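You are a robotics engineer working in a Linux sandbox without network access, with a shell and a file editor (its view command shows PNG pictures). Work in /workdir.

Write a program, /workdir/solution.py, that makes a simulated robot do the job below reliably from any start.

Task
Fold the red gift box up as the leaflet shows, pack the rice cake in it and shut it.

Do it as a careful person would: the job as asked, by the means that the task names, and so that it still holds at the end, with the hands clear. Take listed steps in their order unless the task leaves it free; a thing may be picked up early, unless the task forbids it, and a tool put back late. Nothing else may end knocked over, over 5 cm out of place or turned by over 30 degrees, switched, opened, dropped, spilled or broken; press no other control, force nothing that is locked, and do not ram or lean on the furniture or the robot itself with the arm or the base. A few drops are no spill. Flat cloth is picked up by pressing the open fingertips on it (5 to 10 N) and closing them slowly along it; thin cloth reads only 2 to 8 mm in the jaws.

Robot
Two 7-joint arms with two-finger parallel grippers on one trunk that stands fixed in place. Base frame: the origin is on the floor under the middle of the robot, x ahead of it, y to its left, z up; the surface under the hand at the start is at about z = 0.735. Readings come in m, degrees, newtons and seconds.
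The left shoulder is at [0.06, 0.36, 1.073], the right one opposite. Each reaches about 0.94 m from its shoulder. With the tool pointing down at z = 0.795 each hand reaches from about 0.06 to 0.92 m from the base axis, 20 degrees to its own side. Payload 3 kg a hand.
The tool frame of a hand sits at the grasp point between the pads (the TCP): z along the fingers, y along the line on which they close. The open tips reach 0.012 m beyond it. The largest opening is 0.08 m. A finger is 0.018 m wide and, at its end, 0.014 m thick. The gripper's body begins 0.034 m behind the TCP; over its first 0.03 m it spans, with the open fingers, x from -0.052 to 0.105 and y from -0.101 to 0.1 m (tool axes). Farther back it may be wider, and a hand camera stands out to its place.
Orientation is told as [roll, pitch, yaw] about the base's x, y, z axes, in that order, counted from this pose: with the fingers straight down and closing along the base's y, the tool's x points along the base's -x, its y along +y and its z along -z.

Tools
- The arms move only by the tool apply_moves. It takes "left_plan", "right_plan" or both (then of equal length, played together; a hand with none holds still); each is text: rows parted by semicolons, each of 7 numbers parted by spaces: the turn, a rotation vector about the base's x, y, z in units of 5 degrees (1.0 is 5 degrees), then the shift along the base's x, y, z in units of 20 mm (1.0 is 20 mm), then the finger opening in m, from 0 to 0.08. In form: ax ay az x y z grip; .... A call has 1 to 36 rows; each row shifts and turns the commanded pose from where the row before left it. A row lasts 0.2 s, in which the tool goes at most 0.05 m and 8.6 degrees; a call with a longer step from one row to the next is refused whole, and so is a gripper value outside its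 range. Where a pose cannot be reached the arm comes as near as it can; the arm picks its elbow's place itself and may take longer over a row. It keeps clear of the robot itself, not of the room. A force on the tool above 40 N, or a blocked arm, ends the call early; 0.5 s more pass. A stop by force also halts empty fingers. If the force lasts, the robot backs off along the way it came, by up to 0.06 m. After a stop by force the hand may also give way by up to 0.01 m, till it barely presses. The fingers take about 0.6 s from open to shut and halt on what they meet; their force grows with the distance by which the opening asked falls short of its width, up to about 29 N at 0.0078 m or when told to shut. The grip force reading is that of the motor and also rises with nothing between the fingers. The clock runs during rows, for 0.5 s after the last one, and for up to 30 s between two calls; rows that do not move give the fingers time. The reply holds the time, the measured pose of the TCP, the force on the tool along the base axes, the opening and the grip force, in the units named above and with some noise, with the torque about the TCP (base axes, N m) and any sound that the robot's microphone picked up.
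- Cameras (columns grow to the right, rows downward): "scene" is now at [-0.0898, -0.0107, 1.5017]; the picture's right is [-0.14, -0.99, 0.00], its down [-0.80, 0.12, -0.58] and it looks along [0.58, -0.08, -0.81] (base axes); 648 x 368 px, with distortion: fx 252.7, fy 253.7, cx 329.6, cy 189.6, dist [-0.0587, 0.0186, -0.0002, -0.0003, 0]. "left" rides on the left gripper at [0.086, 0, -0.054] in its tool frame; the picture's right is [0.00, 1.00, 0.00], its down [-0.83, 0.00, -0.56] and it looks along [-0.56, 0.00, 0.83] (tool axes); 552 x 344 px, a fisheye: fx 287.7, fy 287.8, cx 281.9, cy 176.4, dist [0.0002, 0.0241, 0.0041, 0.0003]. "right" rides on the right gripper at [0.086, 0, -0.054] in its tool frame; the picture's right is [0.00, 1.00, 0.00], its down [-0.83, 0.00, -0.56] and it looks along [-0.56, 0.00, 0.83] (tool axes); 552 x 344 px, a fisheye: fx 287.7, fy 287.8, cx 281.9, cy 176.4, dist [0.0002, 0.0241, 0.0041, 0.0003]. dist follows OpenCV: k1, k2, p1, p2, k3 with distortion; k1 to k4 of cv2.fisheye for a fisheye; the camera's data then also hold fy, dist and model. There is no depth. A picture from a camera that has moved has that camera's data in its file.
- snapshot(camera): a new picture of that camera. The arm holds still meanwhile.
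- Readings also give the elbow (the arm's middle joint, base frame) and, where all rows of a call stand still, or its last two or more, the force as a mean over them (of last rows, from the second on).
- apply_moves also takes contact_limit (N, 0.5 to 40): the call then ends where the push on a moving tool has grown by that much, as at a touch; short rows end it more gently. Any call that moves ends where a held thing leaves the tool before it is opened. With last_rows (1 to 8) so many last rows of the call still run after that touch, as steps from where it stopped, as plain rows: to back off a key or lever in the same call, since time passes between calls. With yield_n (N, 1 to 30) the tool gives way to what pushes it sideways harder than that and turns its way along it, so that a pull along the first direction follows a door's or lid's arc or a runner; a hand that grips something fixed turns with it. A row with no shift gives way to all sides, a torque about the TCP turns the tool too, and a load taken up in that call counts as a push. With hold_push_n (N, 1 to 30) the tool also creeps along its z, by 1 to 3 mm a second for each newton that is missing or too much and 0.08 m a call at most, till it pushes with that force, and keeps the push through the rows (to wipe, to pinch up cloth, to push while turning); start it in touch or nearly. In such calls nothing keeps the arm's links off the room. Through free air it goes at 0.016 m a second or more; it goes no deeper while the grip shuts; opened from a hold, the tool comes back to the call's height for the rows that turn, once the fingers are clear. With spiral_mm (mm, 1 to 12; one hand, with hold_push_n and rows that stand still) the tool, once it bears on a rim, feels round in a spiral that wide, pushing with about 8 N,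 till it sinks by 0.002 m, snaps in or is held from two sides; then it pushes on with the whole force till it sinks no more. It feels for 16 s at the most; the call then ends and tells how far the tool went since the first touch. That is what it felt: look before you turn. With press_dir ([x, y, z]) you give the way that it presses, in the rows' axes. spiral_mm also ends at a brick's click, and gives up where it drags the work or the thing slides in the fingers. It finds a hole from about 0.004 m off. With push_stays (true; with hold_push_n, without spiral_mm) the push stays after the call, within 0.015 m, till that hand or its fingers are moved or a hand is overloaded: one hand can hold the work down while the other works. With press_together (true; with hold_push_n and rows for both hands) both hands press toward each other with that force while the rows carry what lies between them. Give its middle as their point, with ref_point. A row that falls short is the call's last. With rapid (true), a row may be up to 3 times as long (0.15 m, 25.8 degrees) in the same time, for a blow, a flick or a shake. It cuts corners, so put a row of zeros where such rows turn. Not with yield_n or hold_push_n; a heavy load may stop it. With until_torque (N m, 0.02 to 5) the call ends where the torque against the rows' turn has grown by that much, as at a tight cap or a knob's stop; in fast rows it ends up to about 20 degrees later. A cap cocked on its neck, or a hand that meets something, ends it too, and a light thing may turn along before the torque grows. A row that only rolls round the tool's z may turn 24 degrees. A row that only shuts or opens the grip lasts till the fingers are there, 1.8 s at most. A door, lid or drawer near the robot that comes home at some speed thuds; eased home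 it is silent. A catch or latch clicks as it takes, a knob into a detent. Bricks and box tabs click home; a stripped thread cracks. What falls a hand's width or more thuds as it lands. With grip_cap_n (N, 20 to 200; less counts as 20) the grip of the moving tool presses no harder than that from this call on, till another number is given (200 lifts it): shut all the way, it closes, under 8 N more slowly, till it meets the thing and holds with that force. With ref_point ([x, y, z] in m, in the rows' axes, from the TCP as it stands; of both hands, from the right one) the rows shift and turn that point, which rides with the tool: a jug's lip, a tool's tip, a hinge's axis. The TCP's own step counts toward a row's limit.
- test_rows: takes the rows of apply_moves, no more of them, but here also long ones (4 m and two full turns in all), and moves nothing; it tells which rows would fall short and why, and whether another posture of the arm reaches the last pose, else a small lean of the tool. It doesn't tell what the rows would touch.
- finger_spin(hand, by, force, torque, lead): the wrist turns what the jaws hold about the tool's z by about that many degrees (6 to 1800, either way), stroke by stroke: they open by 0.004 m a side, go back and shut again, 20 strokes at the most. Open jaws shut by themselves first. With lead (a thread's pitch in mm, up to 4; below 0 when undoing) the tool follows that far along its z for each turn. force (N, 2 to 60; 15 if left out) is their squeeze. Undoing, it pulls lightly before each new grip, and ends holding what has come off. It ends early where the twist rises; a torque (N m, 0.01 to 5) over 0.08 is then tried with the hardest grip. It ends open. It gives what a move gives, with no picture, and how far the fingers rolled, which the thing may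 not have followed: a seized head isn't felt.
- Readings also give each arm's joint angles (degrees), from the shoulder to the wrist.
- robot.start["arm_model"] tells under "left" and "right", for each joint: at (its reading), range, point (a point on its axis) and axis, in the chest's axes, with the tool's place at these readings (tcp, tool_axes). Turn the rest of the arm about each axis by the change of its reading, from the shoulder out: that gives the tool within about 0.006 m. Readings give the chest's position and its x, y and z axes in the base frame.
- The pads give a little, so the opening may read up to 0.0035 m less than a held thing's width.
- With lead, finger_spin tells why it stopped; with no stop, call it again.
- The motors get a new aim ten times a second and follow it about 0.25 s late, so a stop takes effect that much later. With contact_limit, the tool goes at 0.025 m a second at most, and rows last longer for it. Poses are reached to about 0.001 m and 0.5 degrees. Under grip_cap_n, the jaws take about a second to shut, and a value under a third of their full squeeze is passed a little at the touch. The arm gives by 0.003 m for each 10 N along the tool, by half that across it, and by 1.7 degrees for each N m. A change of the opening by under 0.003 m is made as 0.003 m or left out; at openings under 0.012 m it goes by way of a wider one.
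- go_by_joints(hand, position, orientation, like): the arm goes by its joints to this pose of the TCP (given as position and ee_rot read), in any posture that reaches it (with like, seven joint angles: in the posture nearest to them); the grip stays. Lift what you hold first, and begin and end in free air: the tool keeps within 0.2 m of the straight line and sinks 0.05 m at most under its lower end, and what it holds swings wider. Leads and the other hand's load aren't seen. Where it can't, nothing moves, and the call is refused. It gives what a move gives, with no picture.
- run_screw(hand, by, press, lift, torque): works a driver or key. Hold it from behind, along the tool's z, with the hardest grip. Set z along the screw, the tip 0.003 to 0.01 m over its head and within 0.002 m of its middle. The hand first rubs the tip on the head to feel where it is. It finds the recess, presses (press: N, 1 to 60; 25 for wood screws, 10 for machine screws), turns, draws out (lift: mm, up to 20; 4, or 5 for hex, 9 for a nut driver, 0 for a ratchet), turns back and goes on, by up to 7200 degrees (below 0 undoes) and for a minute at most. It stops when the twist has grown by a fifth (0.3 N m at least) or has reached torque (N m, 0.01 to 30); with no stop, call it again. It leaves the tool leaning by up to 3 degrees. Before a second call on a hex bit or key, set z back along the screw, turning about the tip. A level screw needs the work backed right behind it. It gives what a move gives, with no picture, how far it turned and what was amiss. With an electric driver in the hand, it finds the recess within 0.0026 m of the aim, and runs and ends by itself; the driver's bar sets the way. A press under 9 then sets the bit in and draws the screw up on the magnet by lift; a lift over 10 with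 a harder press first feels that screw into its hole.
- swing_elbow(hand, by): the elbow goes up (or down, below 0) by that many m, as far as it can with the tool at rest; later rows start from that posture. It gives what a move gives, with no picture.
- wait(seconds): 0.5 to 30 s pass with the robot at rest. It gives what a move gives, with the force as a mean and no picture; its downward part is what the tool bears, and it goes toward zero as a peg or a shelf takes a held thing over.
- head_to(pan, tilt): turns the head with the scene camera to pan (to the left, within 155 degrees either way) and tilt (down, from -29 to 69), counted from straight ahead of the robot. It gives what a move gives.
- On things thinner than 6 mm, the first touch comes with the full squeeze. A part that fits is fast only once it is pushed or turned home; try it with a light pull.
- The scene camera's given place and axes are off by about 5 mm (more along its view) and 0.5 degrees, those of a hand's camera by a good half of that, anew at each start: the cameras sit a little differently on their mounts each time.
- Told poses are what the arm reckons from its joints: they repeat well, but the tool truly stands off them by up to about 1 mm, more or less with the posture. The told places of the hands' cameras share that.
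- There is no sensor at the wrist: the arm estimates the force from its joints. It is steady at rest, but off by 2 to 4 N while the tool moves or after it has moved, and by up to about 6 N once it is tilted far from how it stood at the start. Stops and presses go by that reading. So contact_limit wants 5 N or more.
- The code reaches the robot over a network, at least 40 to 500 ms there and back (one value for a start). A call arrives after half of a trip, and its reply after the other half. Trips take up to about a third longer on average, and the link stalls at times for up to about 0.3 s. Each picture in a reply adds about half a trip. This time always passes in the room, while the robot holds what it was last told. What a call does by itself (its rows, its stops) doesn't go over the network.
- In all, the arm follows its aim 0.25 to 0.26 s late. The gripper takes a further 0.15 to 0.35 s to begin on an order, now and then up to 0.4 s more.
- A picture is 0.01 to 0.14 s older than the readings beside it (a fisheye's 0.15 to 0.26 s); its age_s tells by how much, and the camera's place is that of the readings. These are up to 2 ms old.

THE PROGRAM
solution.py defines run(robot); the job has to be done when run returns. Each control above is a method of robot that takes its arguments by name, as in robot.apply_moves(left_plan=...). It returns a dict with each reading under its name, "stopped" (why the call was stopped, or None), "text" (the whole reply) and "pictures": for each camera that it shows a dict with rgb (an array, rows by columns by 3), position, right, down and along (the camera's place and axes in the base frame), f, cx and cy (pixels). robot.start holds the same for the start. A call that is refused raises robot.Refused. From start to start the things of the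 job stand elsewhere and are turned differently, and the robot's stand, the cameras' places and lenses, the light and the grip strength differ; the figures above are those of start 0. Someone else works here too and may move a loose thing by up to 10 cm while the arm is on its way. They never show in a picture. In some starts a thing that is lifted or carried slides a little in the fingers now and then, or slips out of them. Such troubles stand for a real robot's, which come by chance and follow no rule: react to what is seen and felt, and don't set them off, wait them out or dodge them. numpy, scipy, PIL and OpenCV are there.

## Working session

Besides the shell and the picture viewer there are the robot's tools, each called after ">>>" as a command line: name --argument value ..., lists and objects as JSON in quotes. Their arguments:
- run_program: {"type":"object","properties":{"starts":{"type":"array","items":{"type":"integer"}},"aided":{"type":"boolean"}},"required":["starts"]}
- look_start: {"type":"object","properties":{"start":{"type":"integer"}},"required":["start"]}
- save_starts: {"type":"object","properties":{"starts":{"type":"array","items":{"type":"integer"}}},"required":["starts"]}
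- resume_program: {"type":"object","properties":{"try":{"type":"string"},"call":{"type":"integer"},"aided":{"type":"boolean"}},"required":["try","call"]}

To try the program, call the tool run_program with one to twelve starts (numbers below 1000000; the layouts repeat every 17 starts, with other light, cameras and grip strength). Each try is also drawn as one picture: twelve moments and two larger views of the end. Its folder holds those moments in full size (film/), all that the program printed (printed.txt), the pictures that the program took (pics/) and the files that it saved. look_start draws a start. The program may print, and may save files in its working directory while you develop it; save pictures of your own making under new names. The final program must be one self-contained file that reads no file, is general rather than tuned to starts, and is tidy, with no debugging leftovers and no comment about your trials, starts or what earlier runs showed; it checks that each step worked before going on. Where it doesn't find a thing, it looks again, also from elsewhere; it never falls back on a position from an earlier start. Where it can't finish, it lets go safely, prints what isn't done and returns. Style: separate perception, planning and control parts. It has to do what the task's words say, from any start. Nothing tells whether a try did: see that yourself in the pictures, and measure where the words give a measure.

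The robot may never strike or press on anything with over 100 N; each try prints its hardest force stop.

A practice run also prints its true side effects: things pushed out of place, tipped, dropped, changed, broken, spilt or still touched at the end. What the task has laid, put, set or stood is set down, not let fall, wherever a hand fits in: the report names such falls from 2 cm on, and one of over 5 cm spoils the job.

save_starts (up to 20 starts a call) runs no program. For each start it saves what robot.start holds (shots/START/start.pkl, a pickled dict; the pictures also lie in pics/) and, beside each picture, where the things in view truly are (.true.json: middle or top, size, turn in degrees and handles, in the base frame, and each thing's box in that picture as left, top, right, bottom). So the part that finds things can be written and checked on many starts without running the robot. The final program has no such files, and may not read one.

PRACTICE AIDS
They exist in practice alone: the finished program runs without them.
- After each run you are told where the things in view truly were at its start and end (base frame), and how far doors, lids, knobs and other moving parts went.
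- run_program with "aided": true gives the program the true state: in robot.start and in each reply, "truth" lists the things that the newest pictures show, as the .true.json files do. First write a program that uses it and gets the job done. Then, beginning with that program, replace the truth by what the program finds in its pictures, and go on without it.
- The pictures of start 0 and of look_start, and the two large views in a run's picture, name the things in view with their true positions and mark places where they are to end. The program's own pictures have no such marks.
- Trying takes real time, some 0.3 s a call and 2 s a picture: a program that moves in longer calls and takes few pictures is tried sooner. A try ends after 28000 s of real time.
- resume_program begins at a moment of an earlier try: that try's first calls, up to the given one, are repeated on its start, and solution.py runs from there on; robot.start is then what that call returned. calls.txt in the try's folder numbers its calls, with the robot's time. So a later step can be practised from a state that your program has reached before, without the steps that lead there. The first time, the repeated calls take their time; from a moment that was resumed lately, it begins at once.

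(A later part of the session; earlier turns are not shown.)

```bash
cd /workdir && sed -n 385,491p src/b_perception.py && echo ....... && sed -n 13,197p src/d_job.py
```

```text
    paleness = 2 * plan_view(views, "pale", blank, us, vs, 0) - plan_view(views, "wood", blank, us, vs, 0)
    grid = np.stack(np.meshgrid(*(np.arange(2 - half, half, 4) for half in BOARD_HALF)))

    def score(place):
        u, v = np.tensordot(turn("z", place[2])[:2, :2], grid, 1) + place[:2, None, None]
        return cv2.remap(paleness, np.float32(v - vs[0]) / 4, np.float32(u - us[0]) / 4, cv2.INTER_LINEAR).sum()
    u, v, yaw = climb(score, (BOARD_HALF[0] - 125, 0, 0), (16, 16, 4), 4)
    return blank.moved(u, v, yaw=yaw)


CAKE_HULL = np.array([(along, girth * np.cos(angle), girth * np.sin(angle))
                      for along, girth in ((-1, 0.7), (-0.9, 1), (0.9, 1), (1, 0.7))
                      for angle in np.arange(16) * np.pi / 8]) * CAKE_SIZE / 2


def cake_hull(cake, margin=0):
    return CAKE_HULL * (1 + 2 * margin / CAKE_SIZE) @ (turn("z", cake.yaw) @ turn("y", cake.pitch)).T + cake.centre


def resting_height(board, place, yaw):
    """A cake whose middle is off the board lies on the table, or leans on the board's edge."""
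    line = board.from_base(Frame((*place, 0), yaw).to_base([(along, 0, 0) for along in range(-60, 61, 10)]))
    off_board = (np.abs(line[:, :2]) > BOARD_HALF).any(1).mean()
    return TABLE_TOP + CAKE_SIZE[2] / 2 + (BOARD / max(1, 2 * off_board) if off_board < 1 else 0)


def fit_cake(cake, views):
    """The pose nearby whose silhouettes hold the most green and the least else.

    Also gives by how many square mm the green prevails within them, less the green that is left around them.
    A picture in which something stands before the cake does not count.
    """
    layers = [2 * np.float32(view.leaf) - (view.leaf | view.wood | view.red) for view in views]

    def score(pose):
        hull = cake_hull(Cake(pose[:3], *pose[3:]))
        green = sum(max(view.within(layer, hull), 0) for view, layer in zip(views, layers))
        return green - 30 * (pose[2] - cake.centre[2]) ** 2 - 3 * pose[4] ** 2
    pose = climb(score, [*cake.centre, cake.yaw, cake.pitch], (4, 4, 4, 4, 4), 4)
    fitted = Cake(pose[:3], *pose[3:])
    around = [view.within(view.leaf, cake_hull(fitted, 20)) - view.within(view.leaf, cake_hull(fitted, 4))
              for view in views]
    return fitted, score(pose) - sum(around)


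def find_cake(views, board, near, radius):
    """Tries the cake on every patch of green that lies within a radius of a place."""
    frame = Frame((*near[:2], TABLE_TOP + (BOARD + CAKE_SIZE[2]) / 2), 0)
    offsets = np.arange(-radius - 70, radius + 70, 5.0)
    green = np.uint8(plan_view(views, "green", frame, offsets, offsets, 0) > 0.55)
    green = cv2.morphologyEx(green, cv2.MORPH_CLOSE, np.ones((3, 3)))
    patches, count = ndimage.label(green)
    fits = [(None, 2500)]
    for cells in (offsets[np.argwhere(patches == label + 1)] for label in range(count)):
        if 60 < len(cells) < 700 and np.linalg.norm(cells.mean(0)) < radius:
            place, along = near[:2] + cells.mean(0), np.linalg.eigh(np.cov(cells.T))[1][:, 1]
            yaw = np.degrees(np.arctan2(along[1], along[0]))
            fits.append(fit_cake(Cake(np.append(place, resting_height(board, place, yaw)), yaw, 0), views))
    return max(fits, key=lambda fit: fit[1])[0]


def follow_cake(views, board, cake):
    """The cake where it was last seen, or else near by."""
    fitted, score = fit_cake(cake, views)
    return fitted if score > 3000 else find_cake(views, board, cake.centre, 200)


def find_held_cake(views, jaws):
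    """The cake may have slid along the jaws."""
    yaw = np.degrees(np.arctan2(*jaws.axes[1::-1, 0]))
    return fit_cake(Cake(jaws.point + CAKE_GRIP_HEIGHT * jaws.axes[:, 2], yaw, 0), views)[0]


def cake_is_inside(box, views):
    """Whether green shows in the box's mouth, and none on the rim or beside the box."""
    def green(margin):
        corners = [(u * (HALF_WIDTH + margin), v * (HALF_LENGTH + margin), WALL) for u in (-1, 1) for v in (-1, 1)]
        return sum(view.within(view.leaf, box.frame.to_base(corners)) for view in views)
    return green(6) > 1200 and green(40) < 1.15 * green(6)


def lid_is_down(box, views):
    """Whether the gold print on the lid shows in the box's mouth."""
    mouth = level_grid(box.frame, np.arange(-38, 20, 2), np.arange(-76, 77, 2), WALL + CARD)
    return np.median([view.read(view.wood, mouth).mean() for view in views]) > 0.17


class Eyes:
    """Takes pictures with all three cameras and keeps the errors of their mounts."""

    def __init__(self, arms):
        self.arms, self.mounts = arms, {camera: np.zeros(6) for camera in ("scene", *HANDS)}

    def views(self):
        return [View(self.arms.call("snapshot", camera=camera)["pictures"][camera], mount)
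                for camera, mount in self.mounts.items()]

    def calibrate(self, blank, views):
        """Fits the flat blank and the mounts together; None if the pictures do not agree on one place."""
        blank, agreeing = fit_box(blank, blank, [8, 8, 3] + [2] * len(CREASES), views, (12, 8, 5, 3, 2.5, 2.5),
                                  list(self.mounts.values()))
        red, wood = overlap(blank, views)
        if agreeing >= 600 and (wood <= 0.15 * red).all():
            return blank._replace(angles=FLAT)
        for mount in self.mounts.values():
            mount[:] = 0
        return None
.......
class GiveUp(Exception):
    """A step did not work however often it was tried."""


class Job:
    def __init__(self, robot):
        self.arms = Arms(robot)
        self.eyes = Eyes(self.arms)
        self.box = self.board = self.cake = None
        self.seen = FLAT
        self.moved_last = ()

    # Means that all steps share

    def now(self, side):
        return self.arms.aimed(self.box.frame.mirrored(side))

    def angle(self, crease):
        return self.box.angles[crease]

    def wall_and_lid(self):
        return self.angle("back wall"), self.angle("back wall") + self.angle("lid")

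    def expect(self, angles, shift=0):
        self.box = Box(self.box.frame.moved(shift), {**self.box.angles, **angles})

    def play(self, side, beats, later=(), **options):
        """After a stop, a hand that holds the box goes back to where it began."""
        frame, before = self.box.frame.mirrored(side), self.now(side)
        hands = {hand for each in beats for hand in each.ways}
        pinching = {hand for hand in hands if self.arms.pinches(frame.hand(hand))}
        self.moved_last = [frame.hand(hand) for hand in hands]
        try:
            self.arms.play(frame, beats, later, **options)
        except Trouble:
            pinching = {hand for hand in pinching if self.arms.pinches(frame.hand(hand))}
            holders = {hand: before[hand] for hand in HANDS if hand not in hands or hand in pinching}
            if holders:
                self.arms.play(frame, [beat(FOLD, **holders)])
            raise

    def within_reach(self, side, plans):
        """The first of the plans that stretches neither arm, else the one that stretches them least."""
        frame = self.box.frame.mirrored(side)

        def stretch(plan):
            return max(self.arms.arm[frame.hand(hand)].stretch(frame.pose_to_base(pose)) for each in plan
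                       for hand, way in each.ways.items() for pose in way)
        return min(plans, key=lambda plan: max(stretch(plan), 1))

    def bear_down(self, side, hand, force):
        """A hand that touches the card sinks or rises until it presses with about that force."""
        missing = force - self.arms.force(self.box.frame.mirrored(side).hand(hand))[2]
        if abs(missing) > 3:
            self.play(side, bear_down(self.now(side), hand, np.clip(missing / ARM_STIFFNESS, -3, 3.5)))

    def back_off(self):
        free = [hand for hand in self.moved_last if not self.arms.pinches(hand)]
        for plan in (draw_back, stand_up) if free else ():
            with contextlib.suppress(Trouble):
                self.arms.play(GROUND, plan(self.arms.aimed(GROUND), free))
                return

    def look(self, changed=()):
        """Measures the box anew; if it is not to be made out, again from farther off."""
        for _ in range(TRIES):
            held = any(map(self.arms.pinches, HANDS))
            box = locate_box(self.box, self.eyes.views(), changed, self.seen, 1.2 if held else 3)
            if box:
                self.box, self.seen = box, box.angles
                return
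            self.back_off()
        raise GiveUp("the box is not to be seen")

    def attempt(self, what, step, *arguments):
        """Repeats a step until it tells that it has worked."""
        for _ in range(TRIES):
            try:
                if step(*arguments):
                    return
                print(f"Trying to {what}: it has not worked yet.")
            except Trouble as trouble:
                print(f"Trying to {what}: {trouble}.")
                self.back_off()
                if self.board:
                    self.look([crease for crease in ("front wall", "back wall", "lid") if self.angle(crease) < 80])
        raise GiveUp(f"could not {what}")

    def folded(self, crease, expected, least):
        """Looks whether a crease has been folded far enough."""
        self.expect({crease: expected})
        self.look([crease])
        return (self.angle(crease) - least) * (expected - least) >= 0

    def hold(self, side, hand, plan):
        """Unless the hand pinches card already, it takes hold by the plan."""
        def take():
            self.play(side, plan(self.now(side)))
            if not self.arms.pinches(holder):
                raise Trouble("the jaws are empty")
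            return True
        holder = self.box.frame.mirrored(side).hand(hand)
        if not self.arms.pinches(holder):
            self.attempt("take hold of the box", take)

    def hold_front_wall(self, side=PLAIN):
        self.hold(side, "left", lambda now: take_front_wall(now, self.angle("front wall")))

    def hold_right_wall(self):
        self.hold(PLAIN, "right", lambda _: clamp_side())

    def hold_left_wall(self):
        self.hold(PLAIN, "left", take_side_wall)

    def hold_lid(self, low):
        self.hold(MIRRORED, "left", lambda now: take_lid(now, *self.wall_and_lid(), low))

    def regrip_lid(self, changed, low):
        """Lets the box settle on the board before it is measured."""
        self.play(MIRRORED, set_gap(self.now(MIRRORED), "left", 30))
        self.look(changed)
        self.play(MIRRORED, retake_lid(*self.wall_and_lid(), low))

    # Finding things and making room

    def survey(self):
        blank = find_blank(self.eyes.views())
        if not blank:
            pan, tilt = self.arms.reply["head pan, tilt"]
            self.arms.call("head_to", pan=-20 * np.sign(pan), tilt=tilt)
            self.arms.play(GROUND.moved(420, -120), survey(0))
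            return False
        self.box, views = blank, []
        for view in (0, 1):
            self.play(PLAIN, survey(view))
            views += self.eyes.views()
        blank = self.eyes.calibrate(find_blank(views) or blank, views)
        if blank:
            self.box, self.board = blank, find_board(views, blank.frame)
            self.cake = find_cake(views, self.board, self.board.origin, 560)
        return bool(blank)

    def search_cake(self):
        """The left hand looks down where the cake was last seen, then round about."""
        middle = self.cake.centre if self.cake else self.board.to_base((-60, BOARD_HALF[1], 20))
        for u, v in ((0, 0), (-120, 60), (-60, -150), (-140, -330)):
            frame = cake_frame(self.cake or Cake(middle, 90, 0))
            frame = Frame(middle + (u, v, 0), frame.yaw if u == v == 0 else 0)
            self.arms.play(frame, over_cake(self.arms.aimed(frame), 190))
            cake = find_cake(self.eyes.views(), self.board, frame.origin, 260)
            if cake:
                self.cake = cake
                return
        raise GiveUp("the rice cake is not to be seen")

    def make_room(self):
        self.arms.spread_elbows()
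        self.attempt("find the flat box", self.survey)
        if not self.cake:
            self.search_cake()
        if not choose_workplace(self.board, self.cake):
            self.attempt("move the rice cake aside", self.move_cake_aside)

    def move_cake_aside(self):
        place = choose_cake_place(self.board, self.workplace())
        self.attempt("pick the rice cake up", self.pick_cake)
        self.set_cake_down(place)
        self.search_cake()
        self.play(PLAIN, survey(1))
        return np.linalg.norm(self.cake.centre - place.centre) < 40

    def workplace(self):
        return choose_workplace(self.board, self.cake) or choose_workplace(self.board) or self.board.moved(-160)

    # Leaflet step 2: front and back wall

    def fold_long_walls(self):
        side = MIRRORED if self.box.frame.yaw > 20 else PLAIN
        self.attempt("ease the back crease", self.ease_back_crease, side)
        self.attempt("fold the front wall", self.fold_front_wall, side)
        self.attempt("fold the back wall", self.fold_back_wall, side)
        self.attempt("bring the box to the workplace", self.carry_box, side)
        if side == MIRRORED:
            self.play(side, let_go_front(self.now(side)))
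            self.look()
```

```bash
cd /workdir && sed -n 355,366p src/d_job.py; sed -n 418,450p src/d_job.py; sed -n 488,517p src/d_job.py; sed -n 385,414p src/c_plan.py; grep -n "PARKED\|def park" src/c_plan.py; cat dev/build.py; wc -l dev/model.py dev/job.py dev/spy.py
```

```text
            asked = max(DOUBLE_WALL - (10 if gap < DOUBLE_WALL + 0.5 else max(12, grip + 3)) / stiffness, 0)

    # The rice cake

    def open_lid(self):
        self.attempt("fold the left lid wing", self.fold_wing, MIRRORED)
        self.attempt("bend the lid back", self.push_lid_back)
        self.play(PLAIN, leave_side(self.now(PLAIN)))
        self.look()

    def push_lid_back(self):
        self.hold_right_wall()
    # Leaflet steps 6 and 7: wings, tuck flap and lid

    def fold_lid_flaps(self):
        self.attempt("right the lid", self.right_lid)
        self.attempt("fold the tuck flap", self.fold_tuck)
        self.hold_left_wall()
        self.play(MIRRORED, let_go_lid(self.now(MIRRORED)))
        self.look(["lid"])
        self.attempt("fold the right lid wing", self.fold_wing, PLAIN)
        self.play(PLAIN, park(self.now(PLAIN)))
        self.play(MIRRORED, leave_side(self.now(MIRRORED)))
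        self.look(["lid"])

    def right_lid(self):
        self.hold_lid(low=True)
        self.play(MIRRORED, set_lid(self.now(MIRRORED), *self.wall_and_lid(), [(88, 103), (88, 85)]))
        return self.folded("lid", -2, -15)

    def fold_tuck(self):
        self.hold_lid(low=True)
        self.play(PLAIN, fold_tuck(*self.wall_and_lid()))
        return self.folded("tuck flap", 66, 48)

    def fold_wing(self, side):
        if side == PLAIN:
            self.hold_left_wall()
        else:
            self.hold_right_wall()
        wall, lid = self.wall_and_lid()
        self.play(side, fold_wing(self.now(side), wall, lid + 3))
        self.expect({"lid": self.angle("lid") - 7 * (side == PLAIN)})
        return self.folded(f"{SIDE[side]} lid wing", 74, 52)

        return down

    def let_go(self):
        if self.holds_cake():
            self.set_cake_down(self.cake)
        now = self.arms.aimed(GROUND)
        self.arms.play(GROUND, [beat(**{hand: now[hand]._replace(gap=max(now[hand].gap, 24)) for hand in HANDS})])
        for _ in range(2):
            self.arms.play(GROUND, draw_back(self.arms.aimed(GROUND), HANDS))


def run(robot):
    job = Job(robot)
    stages = [("finding the things", job.make_room),
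              ("front and back wall", job.fold_long_walls),
              ("ears and outer walls", job.fold_ears_and_flaps),
              ("inner walls", job.fold_double_walls),
              ("opening the lid", job.open_lid),
              ("packing the rice cake", job.pack_cake),
              ("lid wings and tuck flap", job.fold_lid_flaps),
              ("shutting the lid", job.shut_lid)]
    for index, (_, stage) in enumerate(stages):
        try:
            stage()
        except (GiveUp, Trouble) as reason:
            print(f"Stopped: {reason}. Not done: {', '.join(name for name, _ in stages[index:])}.")
            with contextlib.suppress(Trouble):
                job.let_go()
            return
    print("The box is folded, packed and shut.")
                       drawn_back(grip, 60)]),
            beat(BRISK, right=grip),
            beat(right=grip._replace(gap=0))]


def leave_side(now):
    opened = now["right"]._replace(gap=24)
    return [beat(right=opened),
            beat(BRISK, right=drawn_back(opened, 50)),
            beat(right=[shifted(drawn_back(opened, 80), v=-60), PARKED])]


def on_lid(wall, lid, along, depth, v):
    """A point along the lid from its hinge and at a depth in front of its inner face; lid counts from +u."""
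    c, s = cos_sin(lid)
    return about(BACK, WALL, wall, v) + (along * c - depth * s, 0, along * s + depth * c)


PARKED = tips((0, -240, 170), attitude(70, side=-25), 40)


def park(now):
    return [beat(right=[at_height(now["right"], max(now["right"].point[2], 150)), PARKED])]


def push_lid_back(now, wall):
    def pusher(lid, depth=0):
        return put((-9, 0, TIP), on_lid(wall, lid, 116, depth, -60), attitude(), 0)
    arc = [pusher(lid) for lid in steps(wall, -12)]
    start = pusher(wall, 24)
394:            beat(right=[shifted(drawn_back(opened, 80), v=-60), PARKED])]
403:PARKED = tips((0, -240, 170), attitude(70, side=-25), 40)
406:def park(now):
407:    return [beat(right=[at_height(now["right"], max(now["right"].point[2], 150)), PARKED])]
420:            beat(right=[shifted(pusher(60, 30), v=-130), PARKED])]
"""build.py: plain solution.py.  build.py spy [ASSIST=0] [UNTIL=stage] [RUN=runs/x STAGE=n] [PATCH=file]: with the logging driver"""
import sys,os,json,re
s=''.join(open('/workdir/src/'+f).read() for f in sorted(os.listdir('/workdir/src')) if f.endswith('.py'))
if len(sys.argv)>1:
    o=dict(a.split('=') for a in sys.argv[2:]); R=None
    if 'RUN' in o: R=[r for r in map(json.loads,open(o['RUN']+'/state.jsonl')) if r['stage']==int(o['STAGE'])][-1]; print('resume at call',R['n'])
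    plans=[n for n in re.findall(r'^def (\w+)',open('/workdir/src/c_plan.py').read(),re.M) if n not in('scoop_front_edge',)]
    stages=re.findall(r'", job\.(\w+)\)',s)
    s+=(open(o['PATCH']).read() if 'PATCH' in o else '')+'\nRESUME=%r\nASSIST=%s\nUNTIL=%s\nPLANS=%r\nSTAGES=%r\n'%(R,o.get('ASSIST',1),o.get('UNTIL',9),plans,stages)+open('/workdir/dev/spy.py').read()
compile(s,'s','exec'); open('/workdir/solution.py','w').write(s)
  252 dev/model.py
   55 dev/job.py
  101 dev/spy.py
  408 total
```

```bash
cd /workdir && cat dev/model.py | cut -c1-330
```

```text
"""Rough offline model (own measurements) of the blank and two floating hands, with the robot's call interface."""
import numpy as np, mujoco, pickle, json, cv2, copy
from scipy.spatial.transform import Rotation as Rot
from scipy.spatial import ConvexHull
import sys; sys.path.insert(0,'/workdir/dev')
from kin import Arm
R0=np.diag([-1.,1,-1])
def V(a): return ' '.join('%.6f'%v for v in np.ravel(a))
def prism(poly,z0,z1): return [(x,y,z) for x,y in poly for z in (z0,z1)]
def rectp(u0,u1,v0,v1): return [(u0,v0),(u1,v0),(u1,v1),(u0,v1)]
def panels():
    P={'floor':(None,None,None,rectp(-46.5,46.5,-98.3,98.3),0)}
    P['F']=('floor',(-46.5,0),(0,1),rectp(-105,-46.5,-95,95),190)
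    P['B']=('floor',(46.5,0),(0,-1),rectp(46.5,105.3,-95,95),190)
    P['Lid']=('B',(105.3,0),(0,-1),rectp(105.3,195.1,-87,87),174)
    t=[(195.1,82),(225,82),(234,80),(241,75),(245.5,67),(247,59)]
    P['T']=('Lid',(195.1,0),(0,-1),t+[(u,-v) for u,v in t],164)
    for n,s in (('l',1),('r',-1)):
        ear=[(49.5,95),(49.5,132),(52.5,135),(86.5,135),(102.8,111),(102.8,95)]
        P[n+'fe']=('F',(-76,95*s),(s,0),[(-u,v*s) for u,v in ear],55)
        P[n+'be']=('B',(76,95*s),(s,0),[(u,v*s) for u,v in ear],55)
        P[n+'w']=('Lid',(150,87*s),(s,0),[(u,v*s) for u,v in [(108,87),(110,99),(116,110),(125,120),(136,128),(148,134),(170,134),(187,87)]],79)
        P[n+'o']=('floor',(0,98.3*s),(s,0),[(u,v*s) for u,v in [(-46,98.3),(46,98.3),(47.3,157.4),(-47.3,157.4)]],93)
        P[n+'t']=(n+'o',(0,157.4*s),(s,0),rectp(-45.5,45.5,157.4*s,164.2*s),86)
        P[n+'i']=(n+'t',(0,164.2*s),(s,0),[(u,v*s) for u,v in [(-43,164.2),(43,164.2),(40.5,221.5),(-40.5,221.5)]],86)
    return P
LONG={'F':'front wall','B':'back wall','Lid':'lid','T':'tuck flap'}
for n,w in (('l','left'),('r','right')):
    LONG.update({n+'fe':w+' front ear',n+'be':w+' back ear',n+'w':w+' lid wing',n+'o':w+' outer wall',n+'t':w+' wall top',n+'i':w+' inner wall'})
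def cyl(r,z0,z1,n=12): return [(r*np.cos(a),r*np.sin(a),z) for a in np.arange(n)*2*np.pi/n for z in (z0,z1)]
def boxv(x,y,z): return [(a,b,c) for a in x for b in y for c in z]
HAND={'body':boxv((-17,17),(-97,97),(-34,))+boxv((-20,20),(-101,101),(-39,))+boxv((-21,21),(-97,97),(-95,))+cyl(32,-93,-107),
      'black':boxv((-52,-28),(-17,17),(-48,-88)),
      'cam':[(96+a*0.83-c*0.56*0,b,-60+c) for a,b,c in boxv((-12,12),(-11,11),(-13,15))],
      'stalk':boxv((25,),(-4.5,4.5),(-86,-95))+boxv((88,),(-4.5,4.5),(-60,-69)),
      'l7':cyl(44,-107,-250)}
def finger(s):
    tip=[(x,y*s,z) for x,z in [(-9,-6),(9,-6),(-9,8.5),(9,8.5),(-8,11),(8,11),(-5.5,12.2),(5.5,12.2)] for y in (1.2,14 if z<9 else 13)]
    sh=boxv((-9,9),(7*s,14*s),(-3.5,))+boxv((-10.5,10.5),(11*s,24.5*s),(-21,))+boxv((-10.5,10.5),(11*s,25.5*s),(-34,))
    return {'tip':tip,'shank':sh,'pad':boxv((-8.5,8.5),(0,6*s),(-6,11.6))}
class Refused(Exception): pass
class Model:
    Refused=Refused
    def __init__(s,start=0,mu=0.45,my=1.5,seed=0,noise=0.0,arms=True,imp="0.95 0.99",heavy=3,ref=0.005,muf=float(__import__('os').environ.get('MUF',1.0)),place=None):
        s.rng=np.random.default_rng(seed); s.noise=noise; s.use_arms=arms
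        D=pickle.load(open('/workdir/shots/%d/start.pkl'%start,'rb')); th={}
        for c in ('scene','left','right'):
            for t in json.load(open('/workdir/shots/%d/pics/000_%s.true.json'%(start,c)))['things']: th[t['name']]=t
        b=th['red gift box']; s.O=np.array([*b['centre'][:2],0.744]); s.yaw=b['yaw']+90; ck=th['rice cake']
        if place:
            rel=Rot.from_euler('z',-s.yaw,degrees=True).apply(np.array(ck['centre'])-s.O); dy=place[2]-s.yaw; s.O=np.array([place[0]/1000,place[1]/1000,0.744]); s.yaw=place[2]
            if len(place)>3: rel[:2]=np.array(place[3:5])/1000; ck['yaw']=place[5]-dy
            ck={**ck,'centre':list(s.O+Rot.from_euler('z',s.yaw,degrees=True).apply(rel)),'yaw':ck['yaw']+dy}
        s.P=P=panels(); s.mesh={}
        def mesh(n,v): s.mesh[n]=np.array(v,float)/1000; return n
        def body(n):
            par,piv,ax,poly,w=P[n]; o=np.array(piv if piv else (0,0),float); po=np.array(P[par][1] if par and P[par][1] else (0,0),float)
            mesh(n,prism(np.array(poly)-o,-1.4,1.4))
            if par: x='<body gravcomp="GC" name="%s" pos="%s 0"><joint name="%s" axis="%s 0" range="-140 140" armature="2e-6" damping="%g" frictionloss="%g"/>'%(n,V((o-po)/1000),n,V(ax),w*2e-5,w*my*1e-3*0.06)
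            else: x='<body gravcomp="GC" name="floor" pos="%s" euler="0 0 %g"><freejoint/>'%(V(s.O+[0,0,0.0014]),s.yaw)
            x+='<geom name="%s" type="mesh" mesh="%s" density="DENS" contype="1" conaffinity="7" friction="MUC 0.003 0.0001"/>'%(n,n)
            return x+''.join(body(k) for k in P if P[k][0]==n)+'</body>'
        X=body('floor'); act=''; eq=''
        for h in ('left','right'):
            c=h[0].upper()
            X+='<body name="%s" gravcomp="1"><inertial pos="0 0 0" mass="2" diaginertia=".02 .02 .02"/>'%h
            for i,a in enumerate(np.eye(3)):
                X+='<joint name="%s%d" type="slide" axis="%s" damping="130"/>'%(c,i,V(a)); act+='<position joint="%s%d" kp="3000"/>'%(c,i)
            for i,a in enumerate(np.eye(3)[::-1]):
                X+='<joint name="%s%d" axis="%s" damping="1.6"/>'%(c,i+3,V(a)); act+='<position joint="%s%d" kp="34"/>'%(c,i+3)
            X+='<body name="%stool" quat="0 0 1 0" gravcomp="1">'%c
            for k,v in HAND.items(): X+='<geom name="%s" type="mesh" mesh="%s" mass="0.001" contype="2" conaffinity="4"/>'%(c+k,mesh(c+k,v))
            for sg,nm in ((1,'+'),(-1,'-')):
                X+='<body name="%sf%s" gravcomp="1"><joint name="%sf%s" type="slide" axis="0 %d 0" range="0 0.04" damping="40" armature="0.2"/>'%(c,nm,c,nm,sg)
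                for k,v in finger(sg).items(): X+='<geom name="%s" type="mesh" mesh="%s" mass="0.01" contype="2" conaffinity="4" condim="4" friction="%g 0.003 0.0001"/>'%(c+k+nm,mesh(c+k+nm,v),muf)
                X+='</body>'
            X+='</body></body>'; act+='<position joint="%sf+" kp="15000" forcerange="-64 64"/>'%c; eq+='<joint joint1="%sf+" joint2="%sf-" solref="0.004 1" solimp="0.99 0.999 0.001"/>'%(c,c)
        st={'board':boxv((-125,495),(-275,275),(-9,0)),'table':boxv((-165,560),(-700,600),(-40,-9)),'leaf':boxv((267,271),(-210,210),(0,))+boxv((458,462),(-210,210),(265,))}
        X+='<body name="env" pos="%s" euler="0 0 %g">'%(V(s.O),s.yaw)+''.join('<geom name="%s" type="mesh" mesh="%s" contype="5" conaffinity="0" priority="1"/>'%(k,mesh(k,v)) for k,v in st.items())+'</body>'
        cake=[(x,23*k*np.cos(a),20.5*k*np.sin(a)) for x,k in ((-71,.55),(-62,1),(62,1),(71,.55)) for a in (np.arange(12)+.5)*np.pi/6]
        X+='<body name="cake" pos="%s" euler="0 0 %g"><freejoint/><geom name="cake" type="mesh" mesh="%s" mass="0.28" contype="1" conaffinity="1"/><geom name="core" type="mesh" mesh="%s" mass="0.001" contype="4" conaffinity="0"/></body>'%(V(np.array(ck['centre'])+[0,0,.002]),ck['yaw'],mesh('cake',cake),mesh('core',boxv((-70,70),
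        xml='<mujoco><option timestep="0.002" integrator="implicitfast" cone="elliptic" impratio="10"/><default><geom friction="%g 0.003 0.0001" solref="0.004 1" solimp="%s 0.001"/><joint solreflimit="0.004 1" solreffriction="0.004 1" solimpfriction="0.99 0.999 0.001"/></default><asset>%s</asset><worldbody>%s</worldbody><equalit
        xml=xml.replace('MUC',__import__('os').environ.get('MUC','0.6')).replace('GC',str(1-1/heavy)).replace('DENS',str(165*heavy)).replace('0.0001" solref="0.004 1"','0.0001" solref="%g 1"'%ref)
        import re
        for k,v in s.mesh.items():
            if k in('floor','F','B','Lid','lo','ro','lt','rt','board','table') or 'pad' in k:
                xml=xml.replace('type="mesh" mesh="%s"'%k,'type="box" pos="%s" size="%s"'%(V((v.max(0)+v.min(0))/2),V(np.ptp(v,axis=0)/2)))
        s.m=m=mujoco.MjModel.from_xml_string(xml); s.d=d=mujoco.MjData(m)
        s.names=[k for k in P if k!='floor']; s.jid=np.array([m.joint(k).id for k in s.names]); s.qa=m.jnt_qposadr[s.jid]
        s.My=np.array([P[k][4] for k in s.names])*my*1e-3; s.mx=np.zeros(len(s.names)); s.mn=s.mx.copy(); s.creep=s.mx.copy(); s.latched=set()
        s.cmd={}; s.gap={}; s.arm={}; s.q={}; s.off={}; s.aim={}
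        for i,h in enumerate(('left','right')):
            s.cmd[h]=(np.array(D[h+'_position']),Rot.from_euler('xyz',D[h+'_ee_rot'],degrees=True).as_matrix()); s.gap[h]=0.08; s.off[h]=np.zeros(3)
            c=s.coords(h,*s.cmd[h],np.zeros(6)); a=m.jnt_qposadr[m.joint(h[0].upper()+'0').id]; d.qpos[a:a+6]=c; d.qpos[a+6:a+8]=0.04
            d.ctrl[7*i:7*i+7]=[*c,0.04]; s.arm[h]=Arm(h); s.q[h]=np.radians(D[h+'_joint angles'])
        s.gn=[m.geom(i).name for i in range(m.ngeom)]; s.log={}; s.frames=[]; s.heard=[]; s.notes=[]
        s.tris={k:(v,ConvexHull(v).simplices) for k,v in s.mesh.items()}
        s.advance(0.5); s.start=s.reply(None); s.start['arm_model']=D['arm_model']; s.start['chest position']=D['chest position']; s.start['chest axes']=D['chest axes']
    def coords(s,h,p,R,prev):
        e=Rot.from_matrix(R).as_euler('ZYX'); e[0]+=np.round((prev[3]-e[0])/2/np.pi)*2*np.pi
        return np.r_[p+s.off[h],e]
    def creases(s,dt):
        th=np.degrees(s.d.qpos[s.qa]); s.mx=np.maximum(s.mx,np.abs(th)); r=s.creep
        r=np.where(th>11,np.maximum(r,np.minimum(0.55*(th-11),71)),r); r=np.where(th<-11,np.minimum(r,0.55*(th+11)),r)
        r=np.where(r>0,np.minimum(r,th+21),np.maximum(r,np.minimum(th-21,0))); s.creep=r; rest=r.copy()
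        d0=np.maximum(11,0.5*(0.45*s.mx+6)); dl=np.abs(th-r)+1e-3
        k=s.My*np.tanh(dl/d0)/np.radians(dl)
        for n in 'lr':
            ix=[s.names.index(n+c) for c in 'oti']
            if n not in s.latched and abs(th[ix[0]]-90)<10 and th[ix[1]]+th[ix[2]]>177: s.latched.add(n); s.heard.append('click')
            if n in s.latched: rest[ix]=90; k[ix]=3
        for w in 'FB':
            j=s.m.joint(w); s.m.dof_frictionloss[j.dofadr[0]]=(0.017+0.02*len(s.latched)); a=th[s.names.index(w)]
            if s.latched and a>70: rest[s.names.index(w)]=87; k[s.names.index(w)]=1.5*len(s.latched)
            lock=any(th[s.names.index(n+'o')]>85 and th[s.names.index(n+'t')]>70 for n in 'lr')
            s.m.jnt_range[j.id,0]=np.radians(78 if lock and a>75.5 else -140)
        s.m.qpos_spring[s.qa]=np.radians(rest); s.m.jnt_stiffness[s.jid]=k
    def force(s,h):
        i=0 if h=='left' else 7; a=s.m.jnt_qposadr[s.m.joint(h[0].upper()+'0').id]; v=s.m.jnt_dofadr[s.m.joint(h[0].upper()+'0').id]
        return s.d.qfrc_constraint[v:v+3].copy()
    def advance(s,t,path=None,limit=None):
        d=s.d; f6=np.zeros(6); n=int(round(t/0.02)); f0={h:s.force(h) for h in s.cmd}
        for j in range(n):
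            if path:
                for i,h in enumerate(('left','right')):
                    if h in path:
                        a,b,g=path[h]; d.ctrl[7*i:7*i+6]=a+(b-a)*(j+1)/n; s.gap[h]=g
            for i,h in enumerate(('left','right')):
                g=s.gap[h]/2 if s.gap[h]>0 else -0.005; d.ctrl[7*i+6]+=np.clip(g-d.ctrl[7*i+6],-0.0013,0.0013)
            s.creases(0.02); mujoco.mj_step(s.m,d,10)
            tot={}
            for k in range(d.ncon):
                a,b=sorted((s.gn[d.contact.geom1[k]].replace('pad','tip'),s.gn[d.contact.geom2[k]].replace('pad','tip')))
                if 'board' in (a,b) and (a in s.P or b in s.P or 'cake' in (a,b)) or (a,b)==('cake','table'): continue
                mujoco.mj_contactForce(s.m,d,k,f6); tot[a+'/'+b]=tot.get(a+'/'+b,0)+f6[0]
            for k,v in tot.items(): s.log[k]=max(s.log.get(k,0),v)
            for h in s.cmd:
                f=s.force(h)
                if path and np.linalg.norm(f)>40 and np.linalg.norm(f0[h])<=40: return 'force on the tool passed its limit (%s hand)'%h
                if path and limit and h in path and np.linalg.norm(f-f0[h])>limit: return 'contact (%s hand)'%h
    def pose(s,h):
        b=s.d.body(h); return b.xpos-s.off[h],b.xmat.reshape(3,3).copy()
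    def capsules(s,h):
        p,R,P,A=s.arm[h].fk(s.q[h]); w=P[4]; top=p-R[:,2]*0.207
        return [(P[0],P[2],.07),(P[2],P[3],.07),(P[3],P[3]+(w-P[3])*.45,.065),(P[3]+(w-P[3])*.45+A[5]*.05,w+A[5]*.07,.045),(w-A[5]*.0,w+A[5]*.08,.052),(w,top,.052),(top-R[:,2]*.01,p-R[:,2]*.14,.046)]
    def track(s):
        for h in s.cmd:
            if not s.use_arms: continue
            a=s.arm[h]; p,R=s.cmd[h]; q=s.q[h]
            q,e=a.ik(p,R@R0,q,30); s.q[h]=q
            if e>1e-3: s.log['!reach'+h[0]]=max(s.log.get('!reach'+h[0],0),e*1000)
            mg=np.degrees(np.minimum(q-a.rng[:,0],a.rng[:,1]-q))
            if mg.min()<3: s.log['!q%d%s'%(mg.argmin()+1,h[0])]=1
        G=[[s.m.geom(c+k).id for k in ['body','black','cam','l7','shank+','shank-']] for c in 'LR']
        if np.linalg.norm(s.cmd['left'][0]-s.cmd['right'][0])<0.45:
            dist,i,j=min((mujoco.mj_geomDistance(s.m,s.d,i,j,0.03,None),i,j) for i in G[0] for j in G[1])
            if dist<0.012 and dist!=0: k='!'+s.gn[i]+'/'+s.gn[j]; s.log[k]=min(s.log.get(k,99),dist*1000)
        if s.use_arms:
            t=np.linspace(0,1,7)[:,None]; S=[]
            for h in s.cmd:
                C=s.capsules(h); S.append((np.vstack([a+(b-a)*t for a,b,r in C]),np.repeat([r for a,b,r in C],7)))
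            dist=(np.linalg.norm(S[0][0][:,None]-S[1][0][None],axis=2)-S[0][1][:,None]-S[1][1][None]).min()
            if dist<0.015: s.log['!arms']=min(s.log.get('!arms',99),dist*1000)
            B=Rot.from_euler('z',s.yaw,degrees=True).as_matrix()
            for h,(pts,r) in zip('lr',S):
                L=(pts-s.O)@B; e=np.clip((L[:,0]-.267)*.585+L[:,2]*.811,0,.327)
                dd=np.sqrt((L[:,0]-.267-e*.585)**2+(L[:,2]-e*.811)**2+np.clip(np.abs(L[:,1])-.21,0,None)**2)-r
                if dd.min()<0.012: s.log['!leaf'+h]=min(s.log.get('!leaf'+h,99),dd.min()*1000)
    def apply_moves(s,left_plan=None,right_plan=None,contact_limit=None,**kw):
        s.log={}; s.heard=[]; rows={h:[np.array(r.split(),float) for r in p.split(';')] for h,p in (('left',left_plan),('right',right_plan)) if p}
        n=len(next(iter(rows.values()))); assert n<=36 and all(len(r)==n for r in rows.values()); stop=None; k3=3 if kw.get('rapid') else 1
        for h in rows:
            for r in rows[h]:
                if np.linalg.norm(r[:3])*5>8.6*k3 or np.linalg.norm(r[3:6])*20>50*k3 or not 0<=r[6]<=0.08: raise Refused('step too long %s'%r)
        for k in range(n):
            path={}; T=0.2
            for h in rows:
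                r=rows[h][k]; i=0 if h=='left' else 7; p,R=s.cmd[h]
                s.cmd[h]=(p+r[3:6]*.02,Rot.from_rotvec(r[:3]*5,degrees=True).as_matrix()@R)
                if s.noise: w=min(1,np.linalg.norm(r[3:6])*20/60); s.off[h]=s.off[h]*np.sqrt(1-w)+np.sqrt(w)*s.rng.normal(0,s.noise/1000,3)
                path[h]=(s.d.ctrl[i:i+6].copy(),s.coords(h,*s.cmd[h],s.d.ctrl[i:i+6]),r[6])
                if contact_limit: T=max(T,np.linalg.norm(r[3:6])*.02/.025)
            if all(np.abs(rows[h][k][:6]).max()<1e-6 for h in rows): T=max([T]+[abs(rows[h][k][6]-s.gap[h])/.13+.1 for h in rows])
            stop=s.advance(T,path,contact_limit)
            if stop:
                stop='stopped in row %d: %s'%(k+1,stop)
                for h in rows:
                    i=0 if h=='left' else 7; s.cmd[h]=s.pose(h); s.d.ctrl[i:i+6]=s.coords(h,*s.cmd[h],s.d.ctrl[i:i+6])
                break
            s.track()
            if s.film: s.frames.append(s.shapes())
        s.advance(0.3); s.d.time+=0.5
        return s.reply(stop)
    film=False
    def go_by_joints(s,hand,position,orientation,like):
        s.log={}; a=s.arm[hand]; q0=s.q[hand]; i=0 if hand=='left' else 7
        q1,e=a.ik(np.array(position),Rot.from_euler('xyz',orientation,degrees=True).as_matrix()@R0,np.radians(like))
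        if e>1e-3: raise Refused('no posture')
        for w in np.linspace(0,1,13)[1:]:
            q=q0+w*(q1-q0); p,R,_,_=a.fk(q); s.cmd[hand]=(p,R@R0); s.q[hand]=q
            s.advance(0.2,{hand:(s.d.ctrl[i:i+6].copy(),s.coords(hand,*s.cmd[hand],s.d.ctrl[i:i+6]),s.gap[hand])}); s.track()
        s.advance(0.3); s.d.time+=0.6; s.log['HOP'+hand[0]]=1
        return s.reply(None)
    def swing_elbow(s,hand,by):
        s.log={}; a=s.arm[hand]; q=s.q[hand]; p,R=s.cmd[hand]; z0=a.fk(q)[2][3,2]
        for _ in range(300):
            pp,RR,P,A=a.fk(q); J=np.vstack([np.cross(A,pp-P).T,A.T]); n=np.linalg.svd(J)[2][-1]; dz=(np.cross(A[:3],P[3]-P[:3])[:,2]*n[:3]).sum(); need=z0+by-P[3,2]
            if abs(need)<1e-3: break
            q=a.ik(p,R@R0,q+n*np.clip(need/dz,-.03,.03))[0]
        s.q[hand]=q; s.track(); s.advance(0.1); s.d.time+=1.4; s.log['HS'+hand[0]]=1
        return s.reply(None)
    def wait(s,seconds): s.log={}; s.advance(seconds); return s.reply(None)
    def snapshot(s,camera): s.log={}; s.d.time+=0.1; r=s.reply(None); r['pictures']={camera:{'rgb':np.zeros((4,4,3),np.uint8)}}; return r
    def head_to(s,**k): s.d.time+=1; return s.reply(None)
    def reply(s,stop):
        r={'stopped':stop,'time_s':s.d.time,'pictures':{}}
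        for i,h in enumerate(('left','right')):
            p,R=s.pose(h); a=s.m.jnt_qposadr[s.m.joint(h[0].upper()+'f+').id]
            r.update({h+'_position':p.tolist(),h+'_ee_rot':Rot.from_matrix(R).as_euler('xyz',degrees=True).tolist(),h+'_force':s.force(h).tolist(),h+'_finger_gap':float(s.d.qpos[a:a+2].sum()),h+'_grip_force':abs(s.d.actuator_force[7*i+6])/2,h+'_joint angles':np.degrees(s.q[h]).tolist()})
        T=[]
        for b,n,o in (('floor','red gift box',-90),('cake','rice cake',0)):
            M=s.d.body(b).xmat.reshape(3,3); T.append({'name':n,'centre':s.d.body(b).xpos.tolist(),'yaw':np.degrees(np.arctan2(M[1,0],M[0,0]))+o,'tilt':round(np.degrees(np.arccos(min(1,M[2,2]))))})
        r['truth']=T+[{'name':'red gift box '+LONG[k],'now':np.degrees(s.d.qpos[a])} for k,a in zip(s.names,s.qa)]
        r['text']='model: '+' '.join('%s=%.0f'%kv for kv in sorted(s.log.items()) if kv[1]>0.3 or kv[0][0]=='!')+(' heard: a click' if s.heard else '')
        return r
    def shapes(s):
        out=[]
        for k,(v,tr) in s.tris.items():
            b=s.d.body(s.m.geom(k).bodyid[0]); out.append((k,v@b.xmat.reshape(3,3).T+b.xpos,tr))
        return out
    def view(s,shapes,az,el,c=(0,0,.06),W=420,H=330,scale=800):
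        a,e=np.radians([az+s.yaw,el]); f=np.array([np.cos(a)*np.cos(e),np.sin(a)*np.cos(e),-np.sin(e)]); r=np.array([np.sin(a),-np.cos(a),0]); dn=np.cross(f,r)
        C=s.d.body('floor').xpos+Rot.from_euler('z',s.yaw,degrees=True).apply(c); im=np.full((H,W,3),235,np.uint8); zb=np.full((H,W),9.,np.float32); idb=np.zeros((H,W),np.int16)
        for gi,(k,v,tr) in enumerate(shapes):
            col=(60,60,220) if k in s.P else (60,170,60) if k=='cake' else (140,190,220) if k=='board' else (90,110,150) if k=='table' else (240,240,240) if k=='leaf' else (70,70,70) if k[1:4] in('pad','tip','bla','cam','sta') else (240,200,170) if k[0]=='L' else (170,230,240)
            if k[1:] in('fe','be','w','i') or k=='T': col=(110,120,250)
            q=(v-C)@np.array([r,dn,f]).T; px=q[:,:2]*scale+[W/2,H/2]
            for t in tr:
                n=np.cross(q[t[1]]-q[t[0]],q[t[2]]-q[t[0]]); n/=np.linalg.norm(n)+1e-15
                if n@(q[t[0]]-q.mean(0))<0: n=-n
                if n[2]>-0.01: continue
                x0,y0=np.clip(np.floor(px[t].min(0)).astype(int),0,[W,H]); x1,y1=np.clip(np.ceil(px[t].max(0)).astype(int)+1,0,[W,H])
                if x1<=x0 or y1<=y0: continue
                mk=np.zeros((y1-y0,x1-x0),np.uint8); cv2.fillConvexPoly(mk,np.round((px[t]-[x0,y0])*16).astype(np.int32),1,shift=4)
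                z=q[t[0],2]-(n[0]*(np.arange(x0,x1)[None]-px[t[0],0])+n[1]*(np.arange(y0,y1)[:,None]-px[t[0],1]))/scale/n[2]; z=np.clip(z,q[t,2].min(),q[t,2].max())
                mk=(mk>0)&(z<zb[y0:y1,x0:x1]); zb[y0:y1,x0:x1][mk]=z[mk]; idb[y0:y1,x0:x1][mk]=gi+1
                im[y0:y1,x0:x1][mk]=np.array(col)*(0.55+0.45*abs(n@[.3,.6,.74]))
        im[1:,1:][(idb[1:,1:]!=idb[:-1,1:])|(idb[1:,1:]!=idb[1:,:-1])]=30
        return im
    def state(s): return copy.deepcopy({k:getattr(s,k) for k in('d','mx','mn','creep','latched','cmd','gap','q','off')})
    def restore(s,st):
        for k,v in copy.deepcopy(st).items(): setattr(s,k,v)
```

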